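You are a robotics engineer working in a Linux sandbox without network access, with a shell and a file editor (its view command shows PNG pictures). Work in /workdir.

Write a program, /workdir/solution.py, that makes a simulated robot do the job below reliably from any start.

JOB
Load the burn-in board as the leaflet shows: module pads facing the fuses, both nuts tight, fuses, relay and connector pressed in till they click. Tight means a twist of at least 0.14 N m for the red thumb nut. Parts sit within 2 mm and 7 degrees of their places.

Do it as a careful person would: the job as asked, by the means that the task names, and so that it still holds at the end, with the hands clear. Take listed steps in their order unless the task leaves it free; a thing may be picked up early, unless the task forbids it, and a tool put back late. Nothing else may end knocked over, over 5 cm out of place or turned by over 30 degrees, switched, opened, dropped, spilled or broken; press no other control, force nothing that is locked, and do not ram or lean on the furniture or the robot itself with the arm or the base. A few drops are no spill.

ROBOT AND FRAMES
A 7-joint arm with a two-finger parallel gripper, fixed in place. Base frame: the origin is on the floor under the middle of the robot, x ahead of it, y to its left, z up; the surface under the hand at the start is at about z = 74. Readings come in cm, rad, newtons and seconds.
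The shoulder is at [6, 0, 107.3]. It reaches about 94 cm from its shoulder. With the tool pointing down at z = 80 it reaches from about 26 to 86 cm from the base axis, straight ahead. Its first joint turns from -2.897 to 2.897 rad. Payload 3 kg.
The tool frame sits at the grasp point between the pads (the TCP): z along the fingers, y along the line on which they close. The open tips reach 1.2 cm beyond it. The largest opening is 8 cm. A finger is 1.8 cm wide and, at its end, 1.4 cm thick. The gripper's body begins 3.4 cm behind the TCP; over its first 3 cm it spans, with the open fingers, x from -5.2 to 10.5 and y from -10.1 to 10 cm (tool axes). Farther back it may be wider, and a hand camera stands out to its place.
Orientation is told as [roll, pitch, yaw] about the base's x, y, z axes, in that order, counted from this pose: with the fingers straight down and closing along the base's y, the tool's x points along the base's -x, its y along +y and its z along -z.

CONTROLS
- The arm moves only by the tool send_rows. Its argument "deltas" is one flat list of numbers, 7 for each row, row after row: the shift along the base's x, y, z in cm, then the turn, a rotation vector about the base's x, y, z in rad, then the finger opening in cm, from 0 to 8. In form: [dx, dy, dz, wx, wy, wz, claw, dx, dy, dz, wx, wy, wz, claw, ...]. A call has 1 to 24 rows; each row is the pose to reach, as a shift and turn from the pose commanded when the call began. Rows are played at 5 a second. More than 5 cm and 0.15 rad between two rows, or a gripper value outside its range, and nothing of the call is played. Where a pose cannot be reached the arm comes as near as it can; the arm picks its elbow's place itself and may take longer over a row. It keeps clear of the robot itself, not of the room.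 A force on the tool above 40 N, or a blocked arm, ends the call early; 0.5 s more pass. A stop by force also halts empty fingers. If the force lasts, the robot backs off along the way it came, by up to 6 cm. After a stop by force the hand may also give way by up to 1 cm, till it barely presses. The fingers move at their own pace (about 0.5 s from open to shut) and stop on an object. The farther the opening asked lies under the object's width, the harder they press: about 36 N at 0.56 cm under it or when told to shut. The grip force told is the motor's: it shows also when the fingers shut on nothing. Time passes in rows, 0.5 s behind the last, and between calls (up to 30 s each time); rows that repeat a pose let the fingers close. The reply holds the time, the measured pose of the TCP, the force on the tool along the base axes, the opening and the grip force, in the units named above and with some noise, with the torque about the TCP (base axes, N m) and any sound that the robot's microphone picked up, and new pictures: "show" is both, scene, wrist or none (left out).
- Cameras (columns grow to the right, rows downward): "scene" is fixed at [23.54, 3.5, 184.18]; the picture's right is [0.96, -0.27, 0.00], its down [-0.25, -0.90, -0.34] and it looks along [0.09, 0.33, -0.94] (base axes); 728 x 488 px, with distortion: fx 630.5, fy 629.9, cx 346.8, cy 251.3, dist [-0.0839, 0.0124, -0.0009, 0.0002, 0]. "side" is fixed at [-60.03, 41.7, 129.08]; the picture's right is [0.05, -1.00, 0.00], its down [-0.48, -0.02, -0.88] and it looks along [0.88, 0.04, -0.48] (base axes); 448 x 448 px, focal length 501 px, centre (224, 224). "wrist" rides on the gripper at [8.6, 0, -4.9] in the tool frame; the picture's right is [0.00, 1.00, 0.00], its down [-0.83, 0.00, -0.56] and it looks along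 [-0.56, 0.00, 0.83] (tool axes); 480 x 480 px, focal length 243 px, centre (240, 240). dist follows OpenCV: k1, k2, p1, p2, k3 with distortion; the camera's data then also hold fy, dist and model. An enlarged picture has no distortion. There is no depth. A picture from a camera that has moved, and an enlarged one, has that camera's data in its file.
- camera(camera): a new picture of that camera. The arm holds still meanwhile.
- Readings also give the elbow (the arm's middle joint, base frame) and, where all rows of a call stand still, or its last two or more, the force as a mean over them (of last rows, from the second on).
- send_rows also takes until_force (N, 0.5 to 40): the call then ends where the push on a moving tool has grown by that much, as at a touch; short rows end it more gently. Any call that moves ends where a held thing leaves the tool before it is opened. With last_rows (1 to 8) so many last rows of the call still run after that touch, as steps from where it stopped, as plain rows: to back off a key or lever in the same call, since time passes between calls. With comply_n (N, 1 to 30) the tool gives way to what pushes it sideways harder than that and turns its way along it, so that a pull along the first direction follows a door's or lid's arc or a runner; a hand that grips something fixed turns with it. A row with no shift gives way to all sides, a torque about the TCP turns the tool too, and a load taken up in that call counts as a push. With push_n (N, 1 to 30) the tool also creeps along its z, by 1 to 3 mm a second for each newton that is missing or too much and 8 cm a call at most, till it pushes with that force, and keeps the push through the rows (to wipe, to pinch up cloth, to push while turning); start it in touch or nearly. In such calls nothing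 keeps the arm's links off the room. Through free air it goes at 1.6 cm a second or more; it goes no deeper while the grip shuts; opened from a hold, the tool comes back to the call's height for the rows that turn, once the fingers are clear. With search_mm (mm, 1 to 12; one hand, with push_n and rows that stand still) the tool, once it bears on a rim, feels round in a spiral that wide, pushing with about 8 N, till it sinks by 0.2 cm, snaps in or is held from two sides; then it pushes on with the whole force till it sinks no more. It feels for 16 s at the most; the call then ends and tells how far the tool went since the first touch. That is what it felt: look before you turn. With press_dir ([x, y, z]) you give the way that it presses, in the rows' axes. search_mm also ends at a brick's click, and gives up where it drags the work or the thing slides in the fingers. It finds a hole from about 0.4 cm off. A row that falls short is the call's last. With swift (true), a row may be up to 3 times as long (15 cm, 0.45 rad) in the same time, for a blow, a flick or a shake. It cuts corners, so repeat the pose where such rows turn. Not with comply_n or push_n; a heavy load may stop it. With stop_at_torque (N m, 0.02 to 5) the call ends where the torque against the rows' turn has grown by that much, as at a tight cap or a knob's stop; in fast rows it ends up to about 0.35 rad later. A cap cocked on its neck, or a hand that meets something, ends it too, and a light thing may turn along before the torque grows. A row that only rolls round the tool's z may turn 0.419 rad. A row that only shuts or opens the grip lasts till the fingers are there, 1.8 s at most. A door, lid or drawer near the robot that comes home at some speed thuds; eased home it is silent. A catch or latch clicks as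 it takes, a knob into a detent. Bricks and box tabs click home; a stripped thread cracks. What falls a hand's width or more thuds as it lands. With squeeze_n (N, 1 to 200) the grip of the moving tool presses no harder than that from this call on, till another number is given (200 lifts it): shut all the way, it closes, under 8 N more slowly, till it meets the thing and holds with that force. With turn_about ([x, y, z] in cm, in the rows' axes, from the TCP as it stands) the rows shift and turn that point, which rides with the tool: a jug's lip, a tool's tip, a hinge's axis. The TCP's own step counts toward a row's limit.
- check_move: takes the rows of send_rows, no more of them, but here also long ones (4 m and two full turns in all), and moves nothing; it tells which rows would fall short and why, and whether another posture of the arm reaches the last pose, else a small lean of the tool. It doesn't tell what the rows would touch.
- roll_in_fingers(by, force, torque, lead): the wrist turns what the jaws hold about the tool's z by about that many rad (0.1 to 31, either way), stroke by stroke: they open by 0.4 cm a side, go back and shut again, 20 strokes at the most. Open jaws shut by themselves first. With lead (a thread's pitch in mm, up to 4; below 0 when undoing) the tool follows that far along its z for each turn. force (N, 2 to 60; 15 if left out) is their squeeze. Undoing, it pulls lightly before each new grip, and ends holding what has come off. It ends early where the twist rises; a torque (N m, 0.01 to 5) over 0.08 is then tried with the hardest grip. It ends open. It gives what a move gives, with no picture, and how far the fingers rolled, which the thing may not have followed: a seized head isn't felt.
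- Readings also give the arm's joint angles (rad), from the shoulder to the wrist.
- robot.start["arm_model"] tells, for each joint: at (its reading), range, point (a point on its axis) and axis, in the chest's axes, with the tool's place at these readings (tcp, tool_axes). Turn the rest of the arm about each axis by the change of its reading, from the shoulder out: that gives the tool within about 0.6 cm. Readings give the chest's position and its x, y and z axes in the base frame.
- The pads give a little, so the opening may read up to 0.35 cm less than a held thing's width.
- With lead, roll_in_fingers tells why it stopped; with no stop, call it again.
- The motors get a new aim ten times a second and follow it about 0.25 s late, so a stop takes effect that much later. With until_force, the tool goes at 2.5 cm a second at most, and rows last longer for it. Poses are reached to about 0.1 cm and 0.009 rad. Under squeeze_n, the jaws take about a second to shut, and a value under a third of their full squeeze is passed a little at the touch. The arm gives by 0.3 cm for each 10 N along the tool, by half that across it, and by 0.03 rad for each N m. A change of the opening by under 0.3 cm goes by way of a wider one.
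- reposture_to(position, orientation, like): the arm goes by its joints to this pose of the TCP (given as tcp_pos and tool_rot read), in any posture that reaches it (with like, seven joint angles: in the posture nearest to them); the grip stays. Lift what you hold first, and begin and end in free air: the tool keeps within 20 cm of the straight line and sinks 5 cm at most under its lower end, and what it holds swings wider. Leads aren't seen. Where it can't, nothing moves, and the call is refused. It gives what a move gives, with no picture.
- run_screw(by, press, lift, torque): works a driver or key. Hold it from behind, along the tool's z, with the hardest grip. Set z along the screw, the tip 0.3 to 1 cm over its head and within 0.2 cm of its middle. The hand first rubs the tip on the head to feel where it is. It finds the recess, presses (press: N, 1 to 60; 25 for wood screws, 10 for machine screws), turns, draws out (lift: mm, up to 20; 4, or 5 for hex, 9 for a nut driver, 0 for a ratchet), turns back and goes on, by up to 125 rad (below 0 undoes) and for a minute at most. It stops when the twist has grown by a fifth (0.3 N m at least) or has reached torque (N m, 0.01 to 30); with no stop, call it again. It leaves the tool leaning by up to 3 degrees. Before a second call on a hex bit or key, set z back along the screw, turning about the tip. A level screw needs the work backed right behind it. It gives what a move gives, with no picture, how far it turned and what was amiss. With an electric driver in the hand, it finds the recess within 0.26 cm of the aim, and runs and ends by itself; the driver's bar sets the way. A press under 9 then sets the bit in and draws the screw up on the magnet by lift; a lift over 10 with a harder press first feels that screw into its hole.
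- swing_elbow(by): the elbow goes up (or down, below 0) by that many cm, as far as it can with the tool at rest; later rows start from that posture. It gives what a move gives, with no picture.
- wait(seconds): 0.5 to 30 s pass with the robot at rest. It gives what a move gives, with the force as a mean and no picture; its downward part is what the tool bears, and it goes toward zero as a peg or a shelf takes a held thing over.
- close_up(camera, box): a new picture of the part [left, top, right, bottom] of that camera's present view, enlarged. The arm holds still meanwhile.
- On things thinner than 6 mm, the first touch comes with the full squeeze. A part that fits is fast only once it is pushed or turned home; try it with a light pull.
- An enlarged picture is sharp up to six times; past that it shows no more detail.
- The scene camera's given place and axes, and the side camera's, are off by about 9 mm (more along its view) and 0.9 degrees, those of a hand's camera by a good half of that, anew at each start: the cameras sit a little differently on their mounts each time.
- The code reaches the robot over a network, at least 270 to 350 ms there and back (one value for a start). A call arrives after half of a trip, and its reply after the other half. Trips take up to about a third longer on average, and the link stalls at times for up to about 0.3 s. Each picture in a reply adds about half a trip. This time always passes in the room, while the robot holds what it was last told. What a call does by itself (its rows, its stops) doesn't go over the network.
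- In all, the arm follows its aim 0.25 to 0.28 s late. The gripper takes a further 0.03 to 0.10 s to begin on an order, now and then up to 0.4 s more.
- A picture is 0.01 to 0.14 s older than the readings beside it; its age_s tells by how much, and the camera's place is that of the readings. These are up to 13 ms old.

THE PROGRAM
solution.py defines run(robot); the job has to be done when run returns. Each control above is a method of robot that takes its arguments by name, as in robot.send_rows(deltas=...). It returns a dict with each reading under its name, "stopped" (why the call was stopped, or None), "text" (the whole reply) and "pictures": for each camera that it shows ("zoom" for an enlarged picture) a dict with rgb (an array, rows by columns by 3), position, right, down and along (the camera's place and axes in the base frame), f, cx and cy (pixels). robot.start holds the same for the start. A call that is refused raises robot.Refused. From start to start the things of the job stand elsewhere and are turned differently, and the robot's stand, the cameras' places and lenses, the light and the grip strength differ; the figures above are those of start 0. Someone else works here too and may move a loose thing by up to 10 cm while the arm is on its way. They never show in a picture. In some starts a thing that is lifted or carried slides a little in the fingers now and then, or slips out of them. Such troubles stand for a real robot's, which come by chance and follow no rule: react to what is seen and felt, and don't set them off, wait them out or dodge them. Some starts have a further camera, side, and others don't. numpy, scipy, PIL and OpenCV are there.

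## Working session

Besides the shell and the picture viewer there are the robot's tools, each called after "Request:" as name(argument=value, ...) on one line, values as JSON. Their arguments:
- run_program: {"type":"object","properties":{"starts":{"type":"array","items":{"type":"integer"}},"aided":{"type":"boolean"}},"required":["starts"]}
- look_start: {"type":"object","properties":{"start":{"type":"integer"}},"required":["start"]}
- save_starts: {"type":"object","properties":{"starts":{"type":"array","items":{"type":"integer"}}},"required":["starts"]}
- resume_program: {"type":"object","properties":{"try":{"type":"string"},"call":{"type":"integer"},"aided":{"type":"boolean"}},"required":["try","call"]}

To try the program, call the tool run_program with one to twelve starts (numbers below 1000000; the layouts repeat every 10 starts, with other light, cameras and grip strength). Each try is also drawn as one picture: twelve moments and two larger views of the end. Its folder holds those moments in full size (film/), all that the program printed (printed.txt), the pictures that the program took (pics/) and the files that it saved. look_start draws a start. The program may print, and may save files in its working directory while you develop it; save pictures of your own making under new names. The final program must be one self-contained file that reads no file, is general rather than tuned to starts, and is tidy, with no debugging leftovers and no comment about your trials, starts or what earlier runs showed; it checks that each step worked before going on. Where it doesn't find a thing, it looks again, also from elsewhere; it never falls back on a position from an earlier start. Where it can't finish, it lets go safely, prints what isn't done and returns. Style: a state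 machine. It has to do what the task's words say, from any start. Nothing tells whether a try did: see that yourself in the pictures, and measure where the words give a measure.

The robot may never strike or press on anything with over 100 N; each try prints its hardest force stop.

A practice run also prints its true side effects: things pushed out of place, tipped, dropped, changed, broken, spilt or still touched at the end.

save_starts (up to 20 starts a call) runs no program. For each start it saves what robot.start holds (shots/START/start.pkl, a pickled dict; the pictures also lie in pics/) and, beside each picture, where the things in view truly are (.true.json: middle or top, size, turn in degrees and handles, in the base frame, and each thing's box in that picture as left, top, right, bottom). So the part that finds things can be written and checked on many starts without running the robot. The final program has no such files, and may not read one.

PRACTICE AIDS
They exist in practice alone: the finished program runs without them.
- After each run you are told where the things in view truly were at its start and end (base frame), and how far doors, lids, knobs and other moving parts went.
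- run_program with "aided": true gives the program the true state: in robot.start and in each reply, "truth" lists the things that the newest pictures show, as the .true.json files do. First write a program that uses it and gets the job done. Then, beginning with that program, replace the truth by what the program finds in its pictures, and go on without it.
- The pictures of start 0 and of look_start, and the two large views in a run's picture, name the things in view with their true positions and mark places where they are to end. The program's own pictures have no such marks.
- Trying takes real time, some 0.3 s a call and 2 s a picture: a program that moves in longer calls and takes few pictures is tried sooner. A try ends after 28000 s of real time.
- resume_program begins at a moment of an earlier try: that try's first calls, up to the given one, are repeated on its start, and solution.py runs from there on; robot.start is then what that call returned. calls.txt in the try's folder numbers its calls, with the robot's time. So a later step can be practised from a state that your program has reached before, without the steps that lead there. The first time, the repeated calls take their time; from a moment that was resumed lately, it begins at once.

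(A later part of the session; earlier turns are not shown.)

```bash
cd /workdir; cat src/35_world.py src/45_plan.py
```

```text
# --------------------------------------------------------------------------------------- world

TABLE_COLOUR = np.array([128, 143, 150])
# The rounds of a search for parts: the kinds, how many of their rests, the freedoms of the fit and the least merit.
SEARCHES = [([PLATE], 1, FREE, 0.3), (KINDS, 1, SLIDING, 0.62), (KINDS, None, SLIDING, 0.5),
            ([MODULE], 1, SLIDING, 0.35), (KINDS, None, ROCKING, 0.35)]


def white_balance(view, board):
    """The gains that give the table before and behind the board its usual colour."""
    spots = np.array([(x, y, -BOARD_HEIGHT) for x in range(-12, 13) for y in (-16, -14, -12, 11, 13)])
    return TABLE_COLOUR / np.maximum(np.median(view.sample(view.project(board @ spots)[None])[0], axis=0), 30)


class Terrain:
    """How high the things stand over each spot of the table."""

    CELL = 0.1
    CORNER, SIZE = np.array([-75, -35]), np.array([1500, 800])

    def __init__(self, table, things, heights=None):
        self.table = table
        self.heights = np.zeros(self.SIZE, np.float32) if heights is None else heights.copy()
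        self.widened = {}
        for shape, pose in things:
            self._add(shape, table.inv @ pose)

    def _cells(self, points):
        return np.clip(np.round((points[..., :2] - self.CORNER) / self.CELL).astype(int), 0, self.SIZE - 1)

    def _add(self, shape, pose):
        for index, corners in enumerate(shape.corners):
            cells = self._cells(pose @ corners)
            (x0, y0), (x1, y1) = cells.min(0), cells.max(0) + 1
            spots = np.moveaxis(np.mgrid[x0:x1, y0:y1], 0, -1) * self.CELL + self.CORNER
            origins = pose.inv @ np.concatenate([spots, np.full((*spots.shape[:2], 1), 100)], -1)
            patch = self.heights[x0:x1, y0:y1]
            np.maximum(patch, 100 - shape.entry(index, origins, -pose.rot[2]), out=patch)

    def heights_within(self, margin):
        if margin not in self.widened:
            size = 2 * round(margin / self.CELL) + 1
            around = cv2.getStructuringElement(cv2.MORPH_ELLIPSE if margin < 1 else cv2.MORPH_RECT, (size, size))
            self.widened[margin] = cv2.dilate(self.heights, around)
        return self.widened[margin]

    def intrusions(self, points, margin):
        """How far each point would have to rise to lie over all that is within margin of it."""
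        local = self.table.inv @ points
        return self.heights_within(margin)[tuple(self._cells(local).T)] - local[:, 2]

    def intrusion(self, points, margin):
        return float(self.intrusions(points, margin).max())

    def floor(self, point):
        """The point on the surface that a small part would rest on there."""
        x, y = self._cells(self.table.inv @ point)
        patch = self.heights[max(x - 8, 0):x + 9, max(y - 8, 0):y + 9]
        return np.r_[point[:2], self.table.pos[2] + np.median(patch)]


class Part:
    """One of the parts: where it is, whether it is set in, and how often it has given trouble."""

    def __init__(self, kind, pose):
        self.kind, self.pose = kind, pose
        self.installed, self.troubles = False, 0

    @property
    def middle(self):
        return self.pose @ self.kind.shape.middle


class World:
    """All that is known to be on the table."""

    def __init__(self, board):
        self.board = self.laid_board = board
        self.table = board.raised(-BOARD_HEIGHT)
        self.fixtures = {shape: board @ usual for shape, _, usual in FIXTURES}
        self.clutter, self.parts, self.refuted = [], [], []
        self.ground = self.lay_ground()

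    def lay_ground(self):
        self.laid_board = self.board
        installed = [(part.kind.shape, part.pose) for part in self.parts if part.installed]
        return Terrain(self.table, [(BOARD, self.board), *self.fixtures.items(), *installed])

    def install(self, part):
        part.installed = True
        self.ground = self.lay_ground()

    def things(self, but=None):
        parts = [(part.kind.shape, part.pose) for part in self.parts if part is not but]
        return [(BOARD, self.board), *self.fixtures.items(), *parts]

    def terrain(self, but=None):
        parts = [(part.kind.shape, part.pose) for part in self.loose() if part is not but]
        return Terrain(self.table, parts + self.clutter, self.ground.heights)

    def loose(self, kind=None):
        return [part for part in self.parts if not part.installed and kind in (None, part.kind)]

    def on_board(self, part):
        return BOARD.distance((self.board.inv @ part.middle * (1, 1, 0))[None])[0] < 0.3

    def missing(self, kind):
        return kind.count - sum(part.kind is kind for part in self.parts)

    def move_board(self, board):
        """Take a new pose for the board, and for all that is set into it."""
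        for part in self.parts:
            if part.installed:
                part.pose = board @ self.board.inv @ part.pose
        self.board = board
        if np.abs(self.laid_board.step_to(board) * (1, 1, 1, 10, 10, 10)).max() > 0.08:
            self.ground = self.lay_ground()

    def track_board(self, view, start=None, least=0.33):
        """Follow the board, which slides a little as it is worked on; tells whether it was seen."""
        start = start or self.board
        covers = [part for part in self.parts if part.installed and part.kind is PLATE]
        others = [(part.kind.shape, start @ self.board.inv @ part.pose if part.installed else part.pose)
                  for part in self.parts if part not in covers]
        shape = COVERED_BOARD if covers else BOARD
        board, share = fit([view], shape, start, SLIDING, (0.5, 0.3, 0.15, 0.1, 0.07), others, (1, 1, 0.01))
        if share > least:
            self.move_board(board)
        return share > least

    def find_board(self, view):
        """Place the board anew from a picture of all of it; tells whether it was seen."""
        guesses = [self.board.nudged(np.r_[0, 0, 0, 0, 0, yaw]) for yaw in np.arange(-30, 31, 3) * DEG]
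        return self.track_board(view, least=0.5) or self.track_board(view, search(view, BOARD, guesses, 12)[0][1], 0.5)

    def drop_absent(self, view):
        """Forget the modules that a view of the open board does not show in their sockets."""
        if not any(part.installed and part.kind is PLATE for part in self.parts):
            for part in [part for part in self.parts if part.installed and part.kind is MODULE]:
                if fit([view], MODULE.shape, part.pose, SLIDING, (0.15, 0.1), self.things(but=part), 0.03)[1] < 0.22:
                    self.parts.remove(part)

    def find_fixtures(self, views):
        """Place the trays and the leaflet; tells whether all were seen."""
        shares = []
        for shape, mark, usual in FIXTURES:
            guesses = [(self.board @ usual).nudged(np.r_[0, 0, 0, 0, 0, yaw]) for yaw in np.arange(-24, 25, 2) * DEG]
            starts = [self.fixtures[shape], *(search(view, mark, guesses, 14)[0][1] for view in views if view.wide)]
            fits = [fit(views, shape, start, SLIDING, (2, 1, 0.5, 0.25, 0.12)) for start in starts]
            self.fixtures[shape], share = max(fits, key=lambda result: result[1])
            shares.append(share)
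        self.ground = self.lay_ground()
        return min(shares) > 0.3

    def unexplained(self, view, colours):
        """For each colour the patches of it in a view that none of the known things accounts for."""
        middle = view.at_height(view.size / 2, self.table.pos[2] + 1)
        scale = view.scale(middle)
        plan = Plan(view, middle, min(0.7 * view.size[0] / scale, 60), min(scale, 10), self.things())
        return {colour: blobs(plan, colour) for colour in colours}

    def best_poses(self, kind, rests, view, point, slack, count, known):
        """The few best (score, pose) of a part resting near a point, each in another rest or yaw."""
        floor = self.ground.floor(point)
        step = min(15 * DEG, 0.7 / kind.shape.radius)
        guesses = [kind.resting(turn(EZ * yaw) @ rest, floor) for rest in rests for yaw in kind.yaws(rest, step)]
        best = []
        for score, pose in search(view, kind.shape, guesses, slack, known):
            if all(kind.difference(pose, other)[1] > 0.5 for _, other in best):
                best.append((score, pose))
                if len(best) == count:
                    break
        return best

    def put_down(self, kind, pose):
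        """The pose moved up or down onto the surface under it."""
        return kind.resting(pose.rot, self.ground.floor(pose @ kind.shape.middle))

    def sightings(self, view, kinds, rests, freedom):
        """(merit, part) for each way to explain a patch of colour in a view as a missing part."""
        kinds = [kind for kind in kinds if self.missing(kind) and view.wide == (kind is PLATE)]
        patches = self.unexplained(view, {cue for kind in kinds for cue in kind.cues}) if kinds else {}
        known = self.things()
        for kind in kinds:
            radius, tried = kind.shape.radius, []
            for patch in (patch for cue in kind.cues for patch in patches[cue]):
                if not (radius ** 2 / 20 < patch.area < 8 * radius ** 2 and view.shows(view.project(patch.middle), 15)
                        and (self.table.inv @ patch.middle)[1] > TABLE_FRONT
                        and all(np.linalg.norm(patch.middle - other) > 0.6 * radius for other in tried)):
                    continue
                tried.append(patch.middle)
                poses = self.best_poses(kind, kind.rests[:rests], view, patch.middle, 0.8 + 0.5 * radius, 3, known)
                for score, pose in poses:
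                    if score > max(0.5 * kind.contrast, 0.8 * poses[0][0]):
                        pose, share = fit([view], kind.shape, self.put_down(kind, pose), freedom,
                                          (0.5, 0.25, 0.12), known)
                        part = Part(kind, kind.squared(pose, self.board.rot[:, 0]))
                        doubt = sum(old.kind is kind and self.overlap(part, old) for old in self.refuted)
                        yield min(score / kind.contrast, 1) * share * 0.75 ** doubt, part

    def find_parts(self, views):
        """Add the missing parts that the views show: first those that plainly rest as usual."""
        for kinds, rests, freedom, least in SEARCHES:
            found = [sighting for view in views for sighting in self.sightings(view, kinds, rests, freedom)]
            for merit, part in sorted(found, key=lambda sighting: -sighting[0]):
                if merit > least and self.missing(part.kind) and not any(self.overlap(part, old) for old in self.parts):
                    if part.kind is PLATE:
                        part.pose = fit(views, PLATE.shape, part.pose, FREE, (1, 0.5, 0.25, 0.12), self.things())[0]
                    self.parts.append(part)

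    def locate(self, part, views):
        """Place a part exactly from close views in two directions; tells whether it is there."""
        kind, others = part.kind, self.things(but=part)
        rests = kind.rests[:1 if kind is PLATE else None]
        guesses = self.best_poses(kind, rests, views[0], part.middle, 2.5, 4, others)
        starts = [part.pose, *(self.put_down(kind, pose) for _, pose in guesses)]
        pose, share = fit_from_many(views, kind.shape, starts, others)
        rests_there = -1.0 < self.terrain(but=part).intrusion(pose @ kind.points, 0.3) < 1.5
        if share < (0.45 if rests_there else 0.7):
            return False
        # The two ends of a round part look alike, so it is taken to point as it did before.
        along, top = self.board.rot[:, 0], part.pose.rot[:, 2] + 0.4 * EZ
        pose = kind.squared(pose, along, top)
        ups = [(same.rot.T @ rest[2]) for rest in kind.rests for same in kind.symmetries]
        up = pose.rot @ max(ups, key=lambda up: up @ pose.rot[2])
        resting = self.put_down(kind, pose.swung(align(up, EZ), pose @ kind.shape.middle))
        shift, angle = kind.difference(pose, resting)
        if shift < 0.12 and angle * kind.shape.radius < 0.12:
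            pose = fit(views, kind.shape, resting, SLIDING, (0.12, 0.07), others)[0]
        part.pose = kind.squared(pose, along, top)
        return True

    def locate_in_hand(self, part, view, guesses, spread):
        """Place a held part exactly, from the best of some guesses; tells whether it was seen.

        `spread` is how far off a guess may be along the tool's axes and about them.
        """
        shape, others, axes = part.kind.shape, self.things(but=part), view.tool.rot.T
        fits = []
        for guess in guesses:
            shifts = np.c_[axes, np.zeros((3, 3))]
            turns = np.c_[np.cross(axes, guess.pos - guess @ shape.middle), axes]
            pose, share = fit([view], shape, guess, np.r_[shifts, turns], (0.25, 0.15, 0.1, 0.06), others, spread)
            off = np.r_[axes @ (pose @ shape.middle - guess @ shape.middle), axes @ guess.step_to(pose)[3:]]
            strain = np.sum((off / spread) ** 2)
            fits.append((share - 0.02 * strain, pose))
        merit, pose = max(fits, key=lambda result: result[0])
        if merit > 0.3:
            part.pose = pose
        return merit > 0.3

    def fit_on_axis(self, part, view, start):
        """The (pose, share) of a part that may sit higher or lower in its slot, and a little to one side."""
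        freedom = np.array([FREE[2], np.r_[view.tool.rot[:, 1], 0, 0, 0]])
        return fit([view], part.kind.shape, start, freedom, (0.5, 0.3, 0.15, 0.07), self.things(but=part))

    @staticmethod
    def overlap(a, b):
        if np.linalg.norm(a.middle - b.middle) > a.kind.shape.radius + b.kind.shape.radius:
            return False
        a, b = sorted((a, b), key=lambda part: part.kind.shape.radius)
        return np.mean(b.kind.shape.distance(b.pose.inv @ a.pose @ a.kind.points) < 0.15) > 0.2

    def find_clutter(self, views):
        """Keep the fingers off whatever else is brightly coloured, such as leads."""
        self.clutter = []
        for view in (view for view in views if not view.wide):
            for patches in self.unexplained(view, PAINTS).values():
                for patch in (patch for patch in patches if patch.area > 1.5):
                    shape = Shape(box("", 0, 0, *(patch.size + 0.6), -1, 0.3))
                    self.clutter.append((shape, flat_pose(*patch.middle, patch.yaw)))




# ------------------------------------------------------------------------------------ planning

PLAY = 0.7  # how much wider than a part the fingers open
MAX_LEAN = 62 * DEG
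STAGING_MIDDLE, STAGING_HALF = (0, -3), (48, 14)  # the part of the table to lay things down on
HAND = np.concatenate([
    Shape(box("", 0, 0, 4.0, 20.4, -5.0, -3.4), box("", 0, 0, 6.4, 20.6, -10, -5.0), box("", -4.4, 0, 2.4, 7, -8.4, -4.5),
          box("", 6, 0, 7, 3, -10, -8), rod("", 0, 0, 10, -26, -10)).surface(1.0),
    CAMERA @ Shape(box("", 0, 0.58, 2.5, 2.75, -3.6, -0.9)).surface(0.7)])
WRIST = unit(Shape(box("", 0, 0, 2, 2, -1, 1)).surface(0.5)) * 7

# Ways to bear on a hold: the room kept round the fingers, their shift along the tool's x, and a cost.
STANCES = [(margin, shift, extra + 0.6 * abs(shift))
           for margin, extra in ((0.35, 0), (0.15, 1)) for shift in (0, 0.3, -0.3, 0.6, -0.6, 0.9, -0.9)]

# The tool's pose in the part's frame, what it bears on, and where the part is to go.
Move = namedtuple("Move", "grasp hold target cost")


@lru_cache(maxsize=None)
def finger_points(*widths):
    return np.concatenate([fingers(width).surface(0.3) for width in widths])


@lru_cache(maxsize=32)
def approaches(holds):
    """All the pairs of a hold and a tool orientation, in the part's frame, that closes on it."""
    pairs = [(hold, turn(hold.axis * angle) @ np.c_[hold.across, closing, np.cross(hold.across, closing)])
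             for hold in holds for closing in (hold.axis, -hold.axis) for angle in np.arange(0, 360, 3) * DEG]
    return [hold for hold, _ in pairs], np.array([rot for _, rot in pairs])


def weakness(hold, grasp):
    """A cost for the pads bearing on too little of the part."""
    cover = hold.cover(grasp)
    if hold.strip:
        return np.inf if cover < 0.55 else 0
    return np.inf if cover * hold.area < 0.08 else max(0.35 / (cover * hold.area) - 0.5, 0)


class Planner:
    """Chooses grasps, viewpoints and routes that the arm reaches and that touch nothing."""

    def __init__(self, kinematics, terrain):
        self.kinematics, self.terrain = kinematics, terrain
        self.solved = {}

    def joints(self, tool):
        """The joint angles that reach a tool pose with the wrist clear of everything, or None."""
        key = (*np.round(tool.pos / 1.5), *np.round(tool.rot[:, 1:].ravel() * 30))
        if key not in self.solved:
            joints = self.kinematics.solve(tool)
            if joints is not None and self.terrain.intrusion(WRIST + self.kinematics.forward(joints)[1][4], 2) > 0:
                joints = None
            self.solved[key] = joints
        return self.solved[key]

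    def reaches(self, tool):
        """Whether the arm can come straight down to a pose."""
        return all(self.joints(tool.raised(height)) is not None for height in (0, 4.5, 9))

    def headroom(self, tool, margin, cargo=()):
        """How far the hand, at any opening, and what it carries stay over the things below."""
        points = np.concatenate([HAND, finger_points(0, 3, 6, 8)[::3], np.reshape(cargo, (-1, 3))])
        return -self.terrain.intrusion(tool @ points, margin)

    def vantage(self, point, poses):
        """The first of some poses that is free and in reach, swung about a point as far as needed."""
        axis = unit(np.cross(point - self.kinematics.shoulder, EZ)) * np.sign(self.kinematics.distance(point) - 45)
        for yaw in (0, 0.7, -0.7, 1.5, -1.5, 2.3, -2.3, np.pi):
            for lean in (0, 10, 20, 30, 42):
                for pose in poses:
                    pose = pose.swung(turn(axis * lean * DEG) @ turn(EZ * yaw), point)
                    if self.headroom(pose, 0.8) > 1.5 and self.joints(pose) is not None:
                        return pose
        return None

    def backed_off(self, kind, hold, grasp, pose, margin):
        """A grasp drawn up along the pads till the hand is clear with the part at a pose."""
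        tool = pose @ grasp
        lift = max(self.terrain.intrusion(tool @ finger_points(hold.width, hold.width + PLAY), margin) + kind.clearance,
                   self.terrain.intrusion(tool @ HAND, 0.8) + 0.4, 0)
        up = pose.rot[2] - grasp.rot[:, 1] * (pose.rot[2] @ grasp.rot[:, 1])
        return grasp.shifted(up * lift / (up @ up))

    def options(self, holds, pose, targets, facing, max_lean):
        """(cost, approach, target, stance) numbers for a move, cheapest first, before any check for room."""
        holds, rots = approaches(holds)
        ups = np.array([target.rot[2] for target, _ in targets])
        shoulder = self.kinematics.shoulder
        homeward = np.array([unit((shoulder - target.pos) * (1, 1, 0)) @ target.rot for target, _ in targets])
        pick = np.arccos(np.clip(-rots[:, :, 2] @ pose.rot[2], -1, 1))[:, None]
        place = np.arccos(np.clip(-rots[:, :, 2] @ ups.T, -1, 1))
        costs = (np.array([hold.cost for hold in holds]) + 0.15 * (1 - rots[:, :, 0] @ (facing @ pose.rot)))[:, None]
        costs = costs + pick + 1.3 * place + 0.1 * (1 - rots[:, :, 0] @ homeward.T) + [cost for _, cost in targets]
        costs[(pick > MAX_LEAN) | (place > max_lean)] = np.inf
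        costs = costs[..., None] + [stance[2] for stance in STANCES]
        order = np.flatnonzero(np.isfinite(costs))
        order = order[np.argsort(costs.flat[order])]
        return zip(costs.flat[order], *np.unravel_index(order, costs.shape))

    def plan(self, kind, holds, pose, targets, facing, max_lean=MAX_LEAN, sway=0.0):
        """The best move of a part to one of some (pose, cost) targets, or None.

        `facing` is the direction in which the tool's x had best point at the pick.
        """
        options = self.options(holds, pose, targets, facing, max_lean)
        holds, rots = approaches(holds)
        best, picks = None, {}
        for cost, approach, number, stance in options:
            limit = best.cost - 0.05 if best else np.inf
            if cost >= limit:
                break
            hold, target = holds[approach], targets[number][0]
            if (approach, stance) not in picks:
                picks[approach, stance] = self.pick(kind, hold, rots[approach], pose, *STANCES[stance][:2])
            grasp, weak = picks[approach, stance]
            if cost + weak >= limit:
                continue
            pointing = (target @ grasp).rot[:, 2]
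            ease = np.clip(angle_between(pointing, -EZ) - 30 * DEG, 0, sway)
            if ease:
                target = kind.swayed(target, turn(unit(np.cross(pointing, -EZ)) * ease))
            grasp = self.backed_off(kind, hold, grasp, target, 0.15)
            cost += weakness(hold, grasp)
            if cost < limit and self.reaches(target @ grasp):
                if self.backed_off(kind, hold, grasp, pose, 0.15).step_to(grasp)[:3] @ pose.rot[2] > -0.02:
                    best = Move(grasp, hold, target, cost)
        return best

    def pick(self, kind, hold, rot, pose, margin, shift):
        """The deepest grasp from one direction on a part where it lies, and a cost for its weakness."""
        grasp = self.backed_off(kind, hold, Pose(hold.aim + rot @ (shift, 0, PAD / 2 - TIP), rot), pose, margin)
        weak = weakness(hold, grasp)
        return grasp, weak if weak < np.inf and self.reaches(pose @ grasp) else np.inf

    def pinching(self, kind, pose, seat):
        """The move that takes a flat fuse by its top end, to be set in once it is swung upright; or None."""
        grasp = min((same @ PINCH for same in kind.symmetries), key=lambda grasp: (pose @ grasp).rot[2, 2])
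        tool, hold = pose @ grasp, kind.holds[0]
        if angle_between(tool.rot[:, 2], -EZ) > 0.2 or not self.reaches(tool):
            return None
        if np.linalg.norm(self.backed_off(kind, hold, grasp, pose, 0.2).pos - grasp.pos) > 0.08:
            return None
        swung = align(grasp.rot[:, 2], -EZ) @ grasp.rot
        return Move(grasp, hold, min((seat @ same for same in kind.symmetries),
                                     key=lambda target: target.rot @ swung[:, 0] @ seat.rot[:, 1]), 0)

    def spots(self):
        """A few places on the table, roomy and in easy reach, to lay a part down on."""
        table, step = self.terrain.table, 5
        room = cv2.distanceTransform(np.uint8(self.terrain.heights < 0.05), cv2.DIST_L2, 3)[::step, ::step]
        flat = np.moveaxis(np.indices(room.shape), 0, -1) * step * Terrain.CELL + Terrain.CORNER
        points = table @ np.dstack([flat, np.zeros(room.shape)])
        reach = np.linalg.norm((points - self.kinematics.shoulder)[..., :2], axis=-1)
        merit = np.minimum(room * Terrain.CELL, 5.5) - 0.08 * np.abs(reach - 50) - 0.01 * np.abs(flat[..., 0])
        merit[(np.abs(flat - STAGING_MIDDLE) > STAGING_HALF).any(-1) | (room * Terrain.CELL < 3)] = -np.inf
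        spots = []
        while len(spots) < 3 and merit.max() > -np.inf:
            best = np.unravel_index(merit.argmax(), merit.shape)
            spots.append(points[best])
            merit[np.linalg.norm(flat - flat[best], axis=-1) < 12] = -np.inf
        return spots

    def staging(self, kind, pose, facing):
        """A move that rests a part as usual in the open, or else lays it so that this can follow."""
        table, spots = self.terrain.table, self.spots()
        holds = kind.holds + kind.spare_holds + (() if kind.round else kind.rough_holds(pose))
        for rest in kind.rests[:1] + sorted(kind.rests[1:], key=tilt):
            for spot in spots:
                # A lying part is best taken with its top away from the robot, and a fuse the other way round.
                top = unit((spot - self.kinematics.shoulder) * (1, 1, 0)) * (-1 if kind in FUSES.values() else 1)
                staged = [kind.resting(table.rot @ turn(EZ * yaw) @ rest, spot) for yaw in kind.yaws(rest, 30 * DEG)]
                targets = [(place @ same, (1 - place.rot[:, 2] @ top) * (1 if kind in FUSES.values() else 3))
                           for place in staged for same in kind.symmetries]
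                move = self.plan(kind, holds, pose, targets, facing, sway=kind.sway)
                if move:
                    return move
        return None

    def slides(self, kind, pose):
        """(merit, way, length) for the straight pushes that a part can follow; the merit is the room at their end."""
        middle = pose @ kind.shape.middle
        points = middle + 0.8 * (pose @ kind.points - middle)
        caught = max(self.terrain.intrusion(points, 0), 0)
        ways = [turn(EZ * yaw) @ self.terrain.table.rot[:, 0] for yaw in np.arange(0, 360, 15) * DEG]
        rings = np.concatenate([np.array(ways) * (kind.shape.radius + room) for room in (0, 0.7, 1.4, 2.1)])
        for way in ways:
            for length in np.arange(0.5, 12, 0.5):
                end = self.terrain.floor(middle + way * length)
                if self.terrain.intrusion(points + way * length, 0) > caught + 0.2:
                    break
                if length > 1 and (self.terrain.table.inv @ end)[1] > TABLE_FRONT + 5:
                    yield np.mean(self.terrain.intrusions(end + rings, 0) < 0.15) - 0.03 * length, way, length

    def nudging(self, kind, pose):
        """The shut fingers' poses before and after a push that brings a part toward the open; or None."""
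        points, middle, tips = pose @ kind.points, pose @ kind.shape.middle, finger_points(0)
        for _, way, length in sorted(self.slides(kind, pose), key=lambda slide: -slide[0]):
            rear, strokes = ((middle - points) @ way).max(), []
            for quarter, aside in product(range(4), (0, 0.4, -0.4)):
                rot = tool_rotation(heading(way) + quarter * np.pi / 2)
                back = rear + 0.3 + (tips[tips[:, 2] > 0] @ rot.T @ way).max()
                start = Pose(middle - way * back + np.cross(EZ, way) * aside, rot)
                path = [start.shifted(way * run) for run in np.linspace(0, length + 0.3, int(2 * length) + 2)]
                lift = max(max(self.terrain.intrusion(tool @ tips, 0.15) + 0.12,
                               self.terrain.intrusion(tool @ HAND, 0.8) + 0.4) for tool in path)
                lift = max(lift, (points[:, 2].min() + middle[2]) / 2 - 0.2 + TIP - start.pos[2])
                strokes.append((lift + 0.3 * abs(aside), len(strokes), path[0].raised(lift), path[-1].raised(lift)))
            for _, _, start, end in sorted(strokes):
                if start.pos[2] - TIP < points[:, 2].max() - 0.25 and self.reaches(start) and self.reaches(end):
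                    return start, end
        return None

    def route(self, start, goal, cargo):
        """Waypoints between two: up as far as needed, across clear of the leaflet and the arm's base, and down."""
        table, shoulder, found = self.terrain.table, self.kinematics.shoulder, []
        middle = Waypoint(*((a + b) / 2 for a, b in zip(start, goal)))
        depth = (table.inv @ middle.pos)[1]
        least = min(40, np.linalg.norm(start.pos - goal.pos))
        for shift in {0, np.clip(depth + 2, 0, 12), np.clip(depth + 12, 0, 25)}:
            via = middle.pos - shift * table.rot[:, 1]
            via += unit((via - shoulder) * (1, 1, 0)) * max(least - self.kinematics.distance(via), 0)
            path = [start, goal] if np.allclose(via, middle.pos) else [start, middle._replace(pos=via), goal]
            needed = [(pose.pos[2], 1.2 - self.headroom(pose, 2, cargo)) for pose in rows_through(path)]
            cruise = max((z + lift for z, lift in needed if lift > 0), default=0)
            path = [start, *(point.at_least(cruise) for point in path), goal]
            found.append((len(rows_through(path)), shift, path))
        return min(found)[2]
```

```bash
cd /workdir; cat src/20_models.py; cat dev/x_drop.py dev/t70.py dev/st.py dev/build.py
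```

```text
# -------------------------------------------------------------------------------------- models
# The board's frame lies in the middle of its top: x to the right, y away from the fuses.
# A part's frame lies in the middle of its foot, turned as the leaflet shows it on the board.

TABLE_GUESS = 74.0
BOARD_HEIGHT = 1.42
TABLE_FRONT = -22.5  # the y beyond which the table has ended
SOCKETS = [(x, y) for y in (5.4, 0.2) for x in (-6.6, -0.4, 5.8)]
STUD_ROW = 2.8
STUDS = [(-10.8, STUD_ROW), (10.8, STUD_ROW)]
FUSE_HOLDERS = {"purple": -9.8, "orange": -5.8, "red": -1.8}
RELAY_HOLDER, LOOP_HOLDER, HOLDER_ROW = 3.6, 9.2, -5.6
PLATE_FOOT, PLATE_TOP, STUD_TOP = 3.77, 4.27, 5.48
LENS = 0.35  # how far a module's lens sits off its middle
TIP, PAD = 1.2, 1.8  # from the TCP to the finger tips, and the side of a finger's square pad
LIGHT_PINCH, SOFT_GRIP, FULL_SQUEEZE = 3, 8, 200

BOARD = Shape(
    box("", 0, 0, 26.8, 17.2, -BOARD_HEIGHT, -0.25),
    box("green", 0, 0, 26.18, 16.57, -0.25, 0),
    *[box("cream", x, y, 4.1, 2.92, 0, 0.69) for x, y in SOCKETS],
    *[box("black", x, HOLDER_ROW, 2.2, 0.88, 0, 0.87) for x in FUSE_HOLDERS.values()],
    box("black", RELAY_HOLDER, HOLDER_ROW, 2.65, 2.06, 0, 0.8),
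    box("green", LOOP_HOLDER, HOLDER_ROW, 3.0, 1.28, 0, 0.9),
    *[rod("", x, y, 1.1, 0, 0.5) for x, y in STUDS],
    *[rod("", x, y, 0.6, 0.5, STUD_TOP) for x, y in STUDS])


def frame(colour, x, y, size_x, size_y, wall, low, high):
    """Four walls round a rectangle of the given outer size."""
    return [*(box(colour, x + side * (size_x - wall) / 2, y, wall, size_y, low, high) for side in (-1, 1)),
            *(box(colour, x, y + side * (size_y - wall) / 2, size_x, wall, low, high) for side in (-1, 1))]


def tray(size_x, *fittings):
    return Shape(box("", 0, 0, size_x, 26, 0, 0.5), *frame("", 0, 0, size_x, 26, 0.4, 0.5, 1.0), LABEL, *fittings)


LABEL = box("yellow", 0, -11.9, 6.2, 1.0, 0.5, 0.51)
LEFT_TRAY = tray(
    19.6,
    *[wall for x in (-5.8, 0, 5.8) for y in (4.0, 9.2) for wall in frame("black", x, y, 4, 2.8, 0.18, 0.5, 0.78)],
    *[rod("black", x, y, 0.96, 0.5, 1.0) for x in (-5.8, 0, 5.8) for y in (-2.2, -7.6)])
RIGHT_TRAY = tray(
    26.2,
    *[box("black", x, -2.2, 2.14, 0.82, 0.5, 1.33) for x in (-9.2, -4.2, 0.8)],
    box("black", 7.2, -2.2, 2.5, 1.9, 0.5, 1.37), box("black", 7.2, -8, 3.1, 1.4, 0.5, 1.38),
    *[rod("black", x, -8, 0.48, 0.5, 1.0) for x in (-8, -1.6)],
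    *[box("black", x, 7.7, 0.78, 6.55, 0.5, 1.4) for x in (-7, 7)])
LEAFLET = Shape(box("cream", 0, 15, 42, 30, -0.3, 0))
LEAFLET_FOOT = Shape(box("cream", 0, 1.5, 42, 3, -0.3, 0))

# What stands round the board, the piece of it to look for, and about where to begin looking.
FIXTURES = [(LEFT_TRAY, LEFT_TRAY, Pose((-25.5, -1.5, -BOARD_HEIGHT))),
            (RIGHT_TRAY, RIGHT_TRAY, Pose((29, -1.5, -BOARD_HEIGHT))),
            (LEAFLET, LEAFLET_FOOT, Pose((2, 17, 0.55 - BOARD_HEIGHT), turn(EX * 60.3 * DEG)))]


class Hold:
    """A block of a part that the pads can bear on, closing along one of its axes, at some cost.

    With `axes` of its own it is a mere strip: down the side of a cylinder, or from corner to corner.
    `give` is how far the fingers may close beyond its width, `lift` how far over its centre the pads go.
    A corner or a blade gets a soft `squeeze`, since it would dig into the pads.
    """

    def __init__(self, axis, centre, size, cost=0.0, axes=None, give=0.45, lift=0.0, squeeze=FULL_SQUEEZE):
        self.strip = axes is not None
        axes = axes.T if self.strip else np.eye(3)
        self.axis, self.across, self.centre, self.width = axes[axis], axes[axis - 1], centre, size[axis]
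        self.cost, self.give, self.aim, self.squeeze = cost, give, centre + EZ * lift, squeeze
        steps = [[0] if index == axis else np.linspace(-0.46, 0.46, 12) for index in range(3)]
        self.face = centre + np.stack(np.meshgrid(*steps), -1).reshape(-1, 3) * size @ axes
        self.area = np.prod(size) / self.width

    def cover(self, tool):
        """The share of its face that lies between the pads, for a tool pose in the part's frame."""
        local = tool.inv @ self.face
        return np.mean((np.abs(local[:, 0]) < PAD / 2) & (np.abs(local[:, 2] - TIP + PAD / 2) < PAD / 2))


class Kind:
    """A kind of part: how it looks, how it can lie and how it can be held.

    `cues` are the colours that give it away, `downs` its directions that can point down when it
    rests (the usual one first), `symmetry` how often in a turn it looks the same, `max_lean` the
    most that the hand may lean when it sets the part in, `contrast` how well it usually stands out,
    `clearance` the room to leave under the finger tips, `sway` how far it may lean when it is let go.
    `spare_holds` serve only to bring it to a better place.  A `reversible` part may go in either way up.
    """

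    def __init__(self, name, count, shape, cues, downs, holds, symmetry,
                 max_lean=20, contrast=0.8, clearance=0.2, sway=20, spare_holds=(), reversible=False):
        self.name, self.count, self.shape, self.cues = name, count, shape, cues
        self.holds, self.spare_holds = tuple(holds), tuple(spare_holds)
        self.max_lean, self.contrast, self.clearance, self.sway = max_lean * DEG, contrast, clearance, sway * DEG
        self.round = shape.round
        self.spins = [Pose(rot=turn(EZ * 2 * np.pi * step / symmetry)) for step in range(symmetry)]
        self.flip = Pose(2 * shape.middle, turn(EX * np.pi))
        self.symmetries = self.spins + [spin @ self.flip for spin in self.spins if reversible]
        self.points = shape.surface(0.5)
        self.rests = [align(np.array(down, float), -EZ) if down[2] < 1 else self.flip.rot for down in downs]

    def resting(self, rot, point):
        """The pose, turned as rot, that rests on a point with its middle over it."""
        middle = rot @ self.shape.middle
        return Pose(point - np.r_[middle[:2], (self.shape.points @ rot[2]).min()], rot)

    def swayed(self, pose, rot):
        """A resting pose tipped over by a rotation, so that it still touches the same surface."""
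        point = np.r_[(pose @ self.shape.middle)[:2], (pose @ self.shape.points)[:, 2].min()]
        return self.resting(rot @ pose.rot, point)

    def yaws(self, rest, step):
        """The yaws that make a difference to the part in a rest."""
        upright = abs(rest[2, 2]) > 0.99
        span = 2 * np.pi / len(self.spins) if upright else np.pi if self.round else 2 * np.pi
        return [0.0] if upright and self.round else np.arange(0, span - 0.01, step)

    def squared(self, pose, along, up=EZ):
        """A round part's pose with its z toward `up` and its x level, and `along` if the part stands on end."""
        if not self.round:
            return pose
        axis = pose.rot[:, 2] * np.copysign(1, pose.rot[:, 2] @ up)
        level = unit(np.cross(EZ, axis) if abs(axis[2]) < 0.98 else along - axis * (axis @ along))
        rot = np.c_[level, np.cross(axis, level), axis]
        return Pose(pose @ self.shape.middle - rot @ self.shape.middle, rot)

    def rough_holds(self, pose):
        """Level holds from corner to corner: good enough to lift the part out of a tight spot."""
        holds, points = [], self.shape.surface(0.15)
        for yaw in np.arange(0, 180, 15) * DEG:
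            axes = pose.rot.T @ turn(EZ * yaw)
            local = points @ axes
            ends = [local[side * local[:, 0] > (side * local[:, 0]).max() - 0.1] for side in (-1, 1)]
            size = np.abs(ends[1].mean(0) - ends[0].mean(0))
            if size[1:].max() < 1.1:
                size += (0, 0.1, 0.05 + min(np.ptp(end[:, 2]) for end in ends))
                size[0] = np.ptp(local[:, 0])
                centre = axes @ (ends[0].mean(0) + ends[1].mean(0)) / 2
                holds.append(Hold(0, centre, size, 2 + size[1], axes, give=size[0] / 2, squeeze=SOFT_GRIP))
        return tuple(holds)

    def difference(self, a, b):
        """How far two poses lie apart, in cm and rad, for all that can be seen of the part."""
        shift = np.linalg.norm(a @ self.shape.middle - b @ self.shape.middle)
        if self.round:
            return shift, float(np.arccos(min(abs(a.rot[:, 2] @ b.rot[:, 2]), 1)))
        return shift, min(np.linalg.norm((a @ same).step_to(b)[3:]) for same in self.symmetries)


def block(low, high, size_x, size_y, cost_x=0.0, cost_y=0.0):
    """The holds across a block; a cost of None leaves one out."""
    centre, size = EZ * (low + high) / 2, np.array([size_x, size_y, high - low])
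    return [Hold(axis, centre, size, cost) for axis, cost in enumerate((cost_x, cost_y)) if cost is not None]


def barrel(low, high, diameter, x=0.0, step=30, **options):
    """The holds across a cylinder."""
    centre, size = np.array([x, 0, (low + high) / 2]), np.array([diameter, 0.5, high - low])
    return [Hold(0, centre, size, axes=turn(EZ * yaw), **options) for yaw in np.arange(0, 180, step) * DEG]


def end_to_end(length, size_x, size_y, **options):
    """The hold between a part's foot and its top."""
    return Hold(2, EZ * length / 2, np.array([size_x, size_y, length]), 2.0, **options)


ANY_FACE = [-EZ, EY, EX, EZ]


def fuse(colour):
    shape = Shape(box("metal", 0, 0, 1.43, 0.2, 0, 0.64), box(colour, 0, 0, 1.89, 0.46, 0.64, 1.88))
    return Kind(f"{colour} fuse", 1, shape, [colour], [EY, EX, EZ], block(0.64, 1.88, 1.89, 0.46), 2,
                contrast=0.6, clearance=0.06, sway=35, spare_holds=[end_to_end(1.88, 1.43, 0.4, squeeze=SOFT_GRIP)])


MODULE = Kind("module", 6, Shape(
    box("dark green", 0, 0, 3.39, 2.17, 0, 0.29), box("white", 0, 0, 3.26, 2.03, 0.29, 1.15),
    box("dark green", -1.055, -0.49, 0.97, 0.83, 1.15, 1.19), box("dark", 1.43, 0.29, 0.35, 0.78, 1.15, 1.29),
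    rod("dark", LENS, 0, 1.6, 1.15, 1.43), rod("metal", LENS, 0, 1.6, 1.43, 1.65),
    rod("dark", LENS, 0, 1.48, 1.65, 1.71), rod("dark", LENS, 0, 1.0, 1.71, 2.61)),
    ["dark", "dark green"],
    [-EZ, (0, 1, 0.08), (0, -1, 0.08), (1, 0, 0.08), (-1, 0, 0.08), (-0.7, 0, 0.7), (0.88, 0, 0.48)],
    block(0.29, 1.15, 3.26, 2.03, cost_x=0.6), 1, max_lean=30, contrast=0.3, clearance=0.15,
    spare_holds=barrel(1.75, 2.6, 1.0, LENS, 15, cost=3.0, lift=0.85))
HOOD = Kind("hood", 6, Shape(rod("black", 0, 0, 1.5, 0, 1.78)),
            ["black"], [-EZ, EY], barrel(0, 1.78, 1.5), 12,
            contrast=0.64, spare_holds=[end_to_end(1.78, 1.1, 1.1)], reversible=True)
PLATE = Kind("plate", 1, Shape(
    box("blue", 0, 0, 24, 7.8, 0, 0.5), box("black", 0, 0, 8.9, 1.28, 0.5, 2.15),
    *[rod("black", x, y, 0.76, 0.49, 0.501) for x in (-6.2, 0, 6.2) for y in (-2.6, 2.6)],
    *[rod("black", x, 0, 0.68, 0.49, 0.501) for x in (-10.8, 10.8)]),
    ["blue"], [-EZ], block(1.5, 2.15, 8.9, 1.28, cost_x=None), 2, contrast=0.6)
NUT = Kind("nut", 2, Shape(rod("red", 0, 0, 2.21, 0.075, 1.35), rod("red", 0, 0, 2.06, 0, 1.425),
                           rod("metal", 0, 0, 0.67, -0.001, 1.426)),
           ["red"], [-EZ, EY, EZ], barrel(0, 1.4, 2.2), 12, spare_holds=[end_to_end(1.42, 1.6, 1.6)])
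FUSES = {colour: fuse(colour) for colour in FUSE_HOLDERS}
RELAY = Kind("relay", 1, Shape(box("black", 0, 0, 1.55, 1.05, 0, 0.73), box("yellow", 0, 0, 2.54, 1.92, 0.73, 3.19)),
             ["yellow"], ANY_FACE, block(0.73, 3.19, 2.54, 1.92), 2, sway=6)
CONNECTOR = Kind("connector", 1, Shape(box("green", 0, 0, 2.36, 0.63, 0, 0.85),
                                       box("green", 0, 0, 2.96, 1.33, 0.85, 2.6),
                                       *[rod("metal", x, 0, 0.32, 2.6, 2.601) for x in (-1, -0.5, 0, 0.5, 1)]),
                 ["green"], ANY_FACE, block(0.85, 2.6, 2.96, 1.33), 2, sway=3)
KINDS = [PLATE, MODULE, HOOD, NUT, *FUSES.values(), RELAY, CONNECTOR]
COVERED_BOARD = Shape(*BOARD.pieces, *[
    piece._replace(y=piece.y + STUD_ROW, low=piece.low + PLATE_FOOT, high=piece.high + PLATE_FOOT)
    for piece in PLATE.shape.pieces])


# A place on the board: the part's pose there, how far above that it meets the mouth, from which
# height on it has surely gone in, and whether it has to be pressed home.
Slot = namedtuple("Slot", "name kind pose depth entered clicks", defaults=[False])
# A turn of a nut up to a torque.  The plate rocks on the hoods, so the nuts are drawn up in turns.
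Twist = namedtuple("Twist", "name nut torque")
TIGHT = 0.22  # N m, with a margin over the 0.14 that the job asks for
STEPS = [
    *[Slot(f"module {number}", MODULE, Pose((x, y, 0.28)), 0.41, 0.2) for number, (x, y) in enumerate(SOCKETS, 1)],
    *[Slot(f"hood {number}", HOOD, Pose((x + LENS, y, 1.99)), 0.9, 0.3) for number, (x, y) in enumerate(SOCKETS, 1)],
    Slot("plate", PLATE, Pose((0, STUD_ROW, PLATE_FOOT)), STUD_TOP - PLATE_FOOT, 0.4),
    Slot("nut 1", NUT, Pose((*STUDS[0], PLATE_TOP)), STUD_TOP - PLATE_TOP, 0.9), Twist("running nut 1 down", "nut 1", 0),
    Slot("nut 2", NUT, Pose((*STUDS[1], PLATE_TOP)), STUD_TOP - PLATE_TOP, 0.9), Twist("running nut 2 down", "nut 2", 0.1),
    Twist("tightening nut 1", "nut 1", TIGHT), Twist("tightening nut 2", "nut 2", TIGHT),
    *[Slot(f"{colour} fuse", FUSES[colour], Pose((x, HOLDER_ROW, 0.23)), 0.64, 0.45, True)
      for colour, x in FUSE_HOLDERS.items()],
    Slot("relay", RELAY, Pose((RELAY_HOLDER, HOLDER_ROW, 0.07)), 0.73, 0.56, True),
    Slot("connector", CONNECTOR, Pose((LOOP_HOLDER, HOLDER_ROW, 0.05)), 0.85, 0.66, True)]


# A fuse that lies flat is pinched by its top end and swung upright round the plate's front edge.
# Its pivot, the tool's pose in its frame, and the pivot's way as (y, z) from the lower rim of that edge.
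PIVOT = np.array([0, 0, 1.44])
PINCH = Pose((0, 1.03, 1.9), np.c_[EZ, -EX, -EY])
PLATE_EDGE = np.array([-3.15, -1.1, PLATE_FOOT])
SWING = [(-2.2, 1.0), (-2.2, -0.4), (-1.05, -0.4), (-0.95, 0.3), (-0.65, 1.15), (0.1, 1.65), (-1.0, 1.7)]
SWING_SLIP = np.array([0.35, 0, 0.25])  # about how far the pivot slides between the pads meanwhile


def fingers(width):
    """The two fingers, in the tool's frame, at a given opening."""
    return Shape(*[piece for side in (-1, 1) for piece in (
        box("", 0, side * (width / 2 + 0.7), PAD, 1.4, TIP - PAD, TIP),
        box("", 0, side * (width / 2 + 1.4), 2.0, 1.2, -1.6, -0.6),
        box("", 0, side * (width / 2 + 2.0), 2.2, 1.5, -3.4, -1.6))])


_through=Arm.through
def PREP(job):
    r=_S['rng']=np.random.default_rng(int(job.arm.reading['pictures']['wrist']['rgb'].sum())%100000)
    _S['drop']=DROPS(r); _S['flip']=r.random()<FLIP; log('DROPS',_S['drop'],_S['flip'])
FLIP=.35
def DROPS(r):
    return [f"module {r.integers(3,7)}",f"hood {r.integers(2,7)}",f"nut {r.integers(1,3)}",r.choice(["purple","orange","red"])+" fuse",str(r.choice(["relay","connector"]))]
def through(self,waypoints):
    j=_S['job']
    if _S['state'] in('carry','swing_upright') and j.slot.name in _S['drop'] and j.held is not None:
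        rows=rows_through(waypoints); B=j.world.board
        moving=[i for i,p in enumerate(rows) if i==0 or np.linalg.norm(p.pos-rows[i-1].pos)>.1]
        over=[i for i in moving if (np.abs((B.inv@rows[i].pos)[:2])<(13.5,8.7)).all()]
        if _S['rng'].random()<.4: over=moving
        if over:
            _S['drop'].remove(j.slot.name); k=int(_S['rng'].choice(over)); a=max(k-5,0)
            if a: self.play(rows[:a])
            rows=rows+[rows[-1]]*3; seq=rows[a:k+2]+[rows[k+1]]*3; w=self.width+.9
            log('DROP at',(B.inv@rows[k].pos).round(1))
            d=[float(x) for i,p in enumerate(seq) for x in(*self.aim.step_to(p),w if i+a in(k,k+1) else 0)]
            self.call('send_rows',deltas=d); return 'injected slip'
    return _through(self,waypoints)
Arm.through=through
def STOP(job,name):
    if name=='inspect' and job.slot.name=='nut 1' and _S['flip']:
        _S['flip']=False; job.part.pose=job.part.pose@NUT.flip; job.move=None; log('FLIP injected')
    return GIVEUP(job,name,each=7,early=9,total=25)
from st import *
# t70.py run:lo:hi ... -> last 4 (or n) pictures in each range
ims=[]
for a in sys.argv[1:]:
    run,lo,hi=a.split(':'); lo,hi=int(lo),int(hi)
    L=[(e,j,v) for e,j,v in pics(run) if lo<=e[1]<=hi]
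    for e,j,v in L[:8]:
        im=np.clip(v.rgb,0,255).astype('u1').copy(); im=cv2.resize(im,(380,380),interpolation=cv2.INTER_AREA); cv2.putText(im,f"{run[-3:]} {e[1]} {e[3]}",(4,16),0,.55,(255,255,0),1); ims.append(im)
    ims+=[ims[0]*0]*(-len(ims)%4)
cv2.imwrite('/workdir/pics/a.png',np.vstack([np.hstack(ims[i:i+4]) for i in range(0,len(ims),4)])[...,::-1])
from common import *
import json
from PIL import Image
exec(open('/workdir/dev/hook.py').read(),globals())
def rdir(run): return glob.glob(f'/workdir/runs/{run}*')[0]
def entries(run): return pickle.load(open(rdir(run)+'/states.pkl','rb'))
def revive(e,full=True):
    j=_loads(e[4])
    if j.world:
        for sh,_ in j.world.clutter: sh.round=False
    if j.world and 'table' not in j.world.__dict__: j.world.table=j.world.board.raised(-BOARD_HEIGHT)
    if j.world and full: j.world.ground=j.world.lay_ground(); j.replan()
    return j
def state(run,call,name=None): return revive([e for e in entries(run) if e[0]=='state' and e[1]==call and name in(None,e[3])][0])
def pics(run,names=None,full=False):
    """(entry, job, view) for each picture"""
    F=[f for f in sorted(glob.glob(rdir(run)+'/pics/*.json')) if '/000_' not in f and 'true' not in f]; E=[e for e in entries(run) if e[0]=='pic']
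    for e,f in zip(E,F[len(F)-len(E):]):
        if names and e[3] not in names: continue
        j=revive(e,full); d=json.load(open(f)); d['rgb']=np.array(Image.open(f[:-5]+'.png').convert('RGB'))
        v=View(d,j.arm.mount,j.arm.gain); v.tool=v.told@CAMERA.inv; v.blockers=[(fingers(j.arm.width),v.tool)]; yield e,j,v
print=builtins.print
"""build.py [dev] [stop=EXPR] [resume=RUN:CALL] [extra.py ...]"""
import sys,glob,pickle,zlib,base64
s=''.join(open(f).read().strip('\n')+'\n\n\n' for f in sorted(glob.glob('/workdir/src/*.py'))).rstrip()+'\n'
if sys.argv[1:]: s+='\n\n'+open('/workdir/dev/hook.py').read()
for f in sys.argv[1:]:
    if f.startswith('stop='): s+=f'\ndef STOP(job,name): return {f[5:]}\n'
    elif f.startswith('resume='):
        r,c=f[7:].split(':')[:2]; d=glob.glob(f'/workdir/runs/{r}*')[0]; L=[e for e in pickle.load(open(d+'/states.pkl','rb')) if e[0]=='state' and e[1]==int(c)]
        e=([e for e in L if e[3]==f[7:].split(':')[-1]] or L)[0]; print(d,e[3])
        s+=f'\nRESUME=({e[1]},{e[3]!r},{base64.b64encode(zlib.compress(e[4]))!r})\n'
    elif f!='dev': s+='\n\n'+open(f).read()
compile(s,'solution.py','exec'); open('/workdir/solution.py','w').write(s)
```

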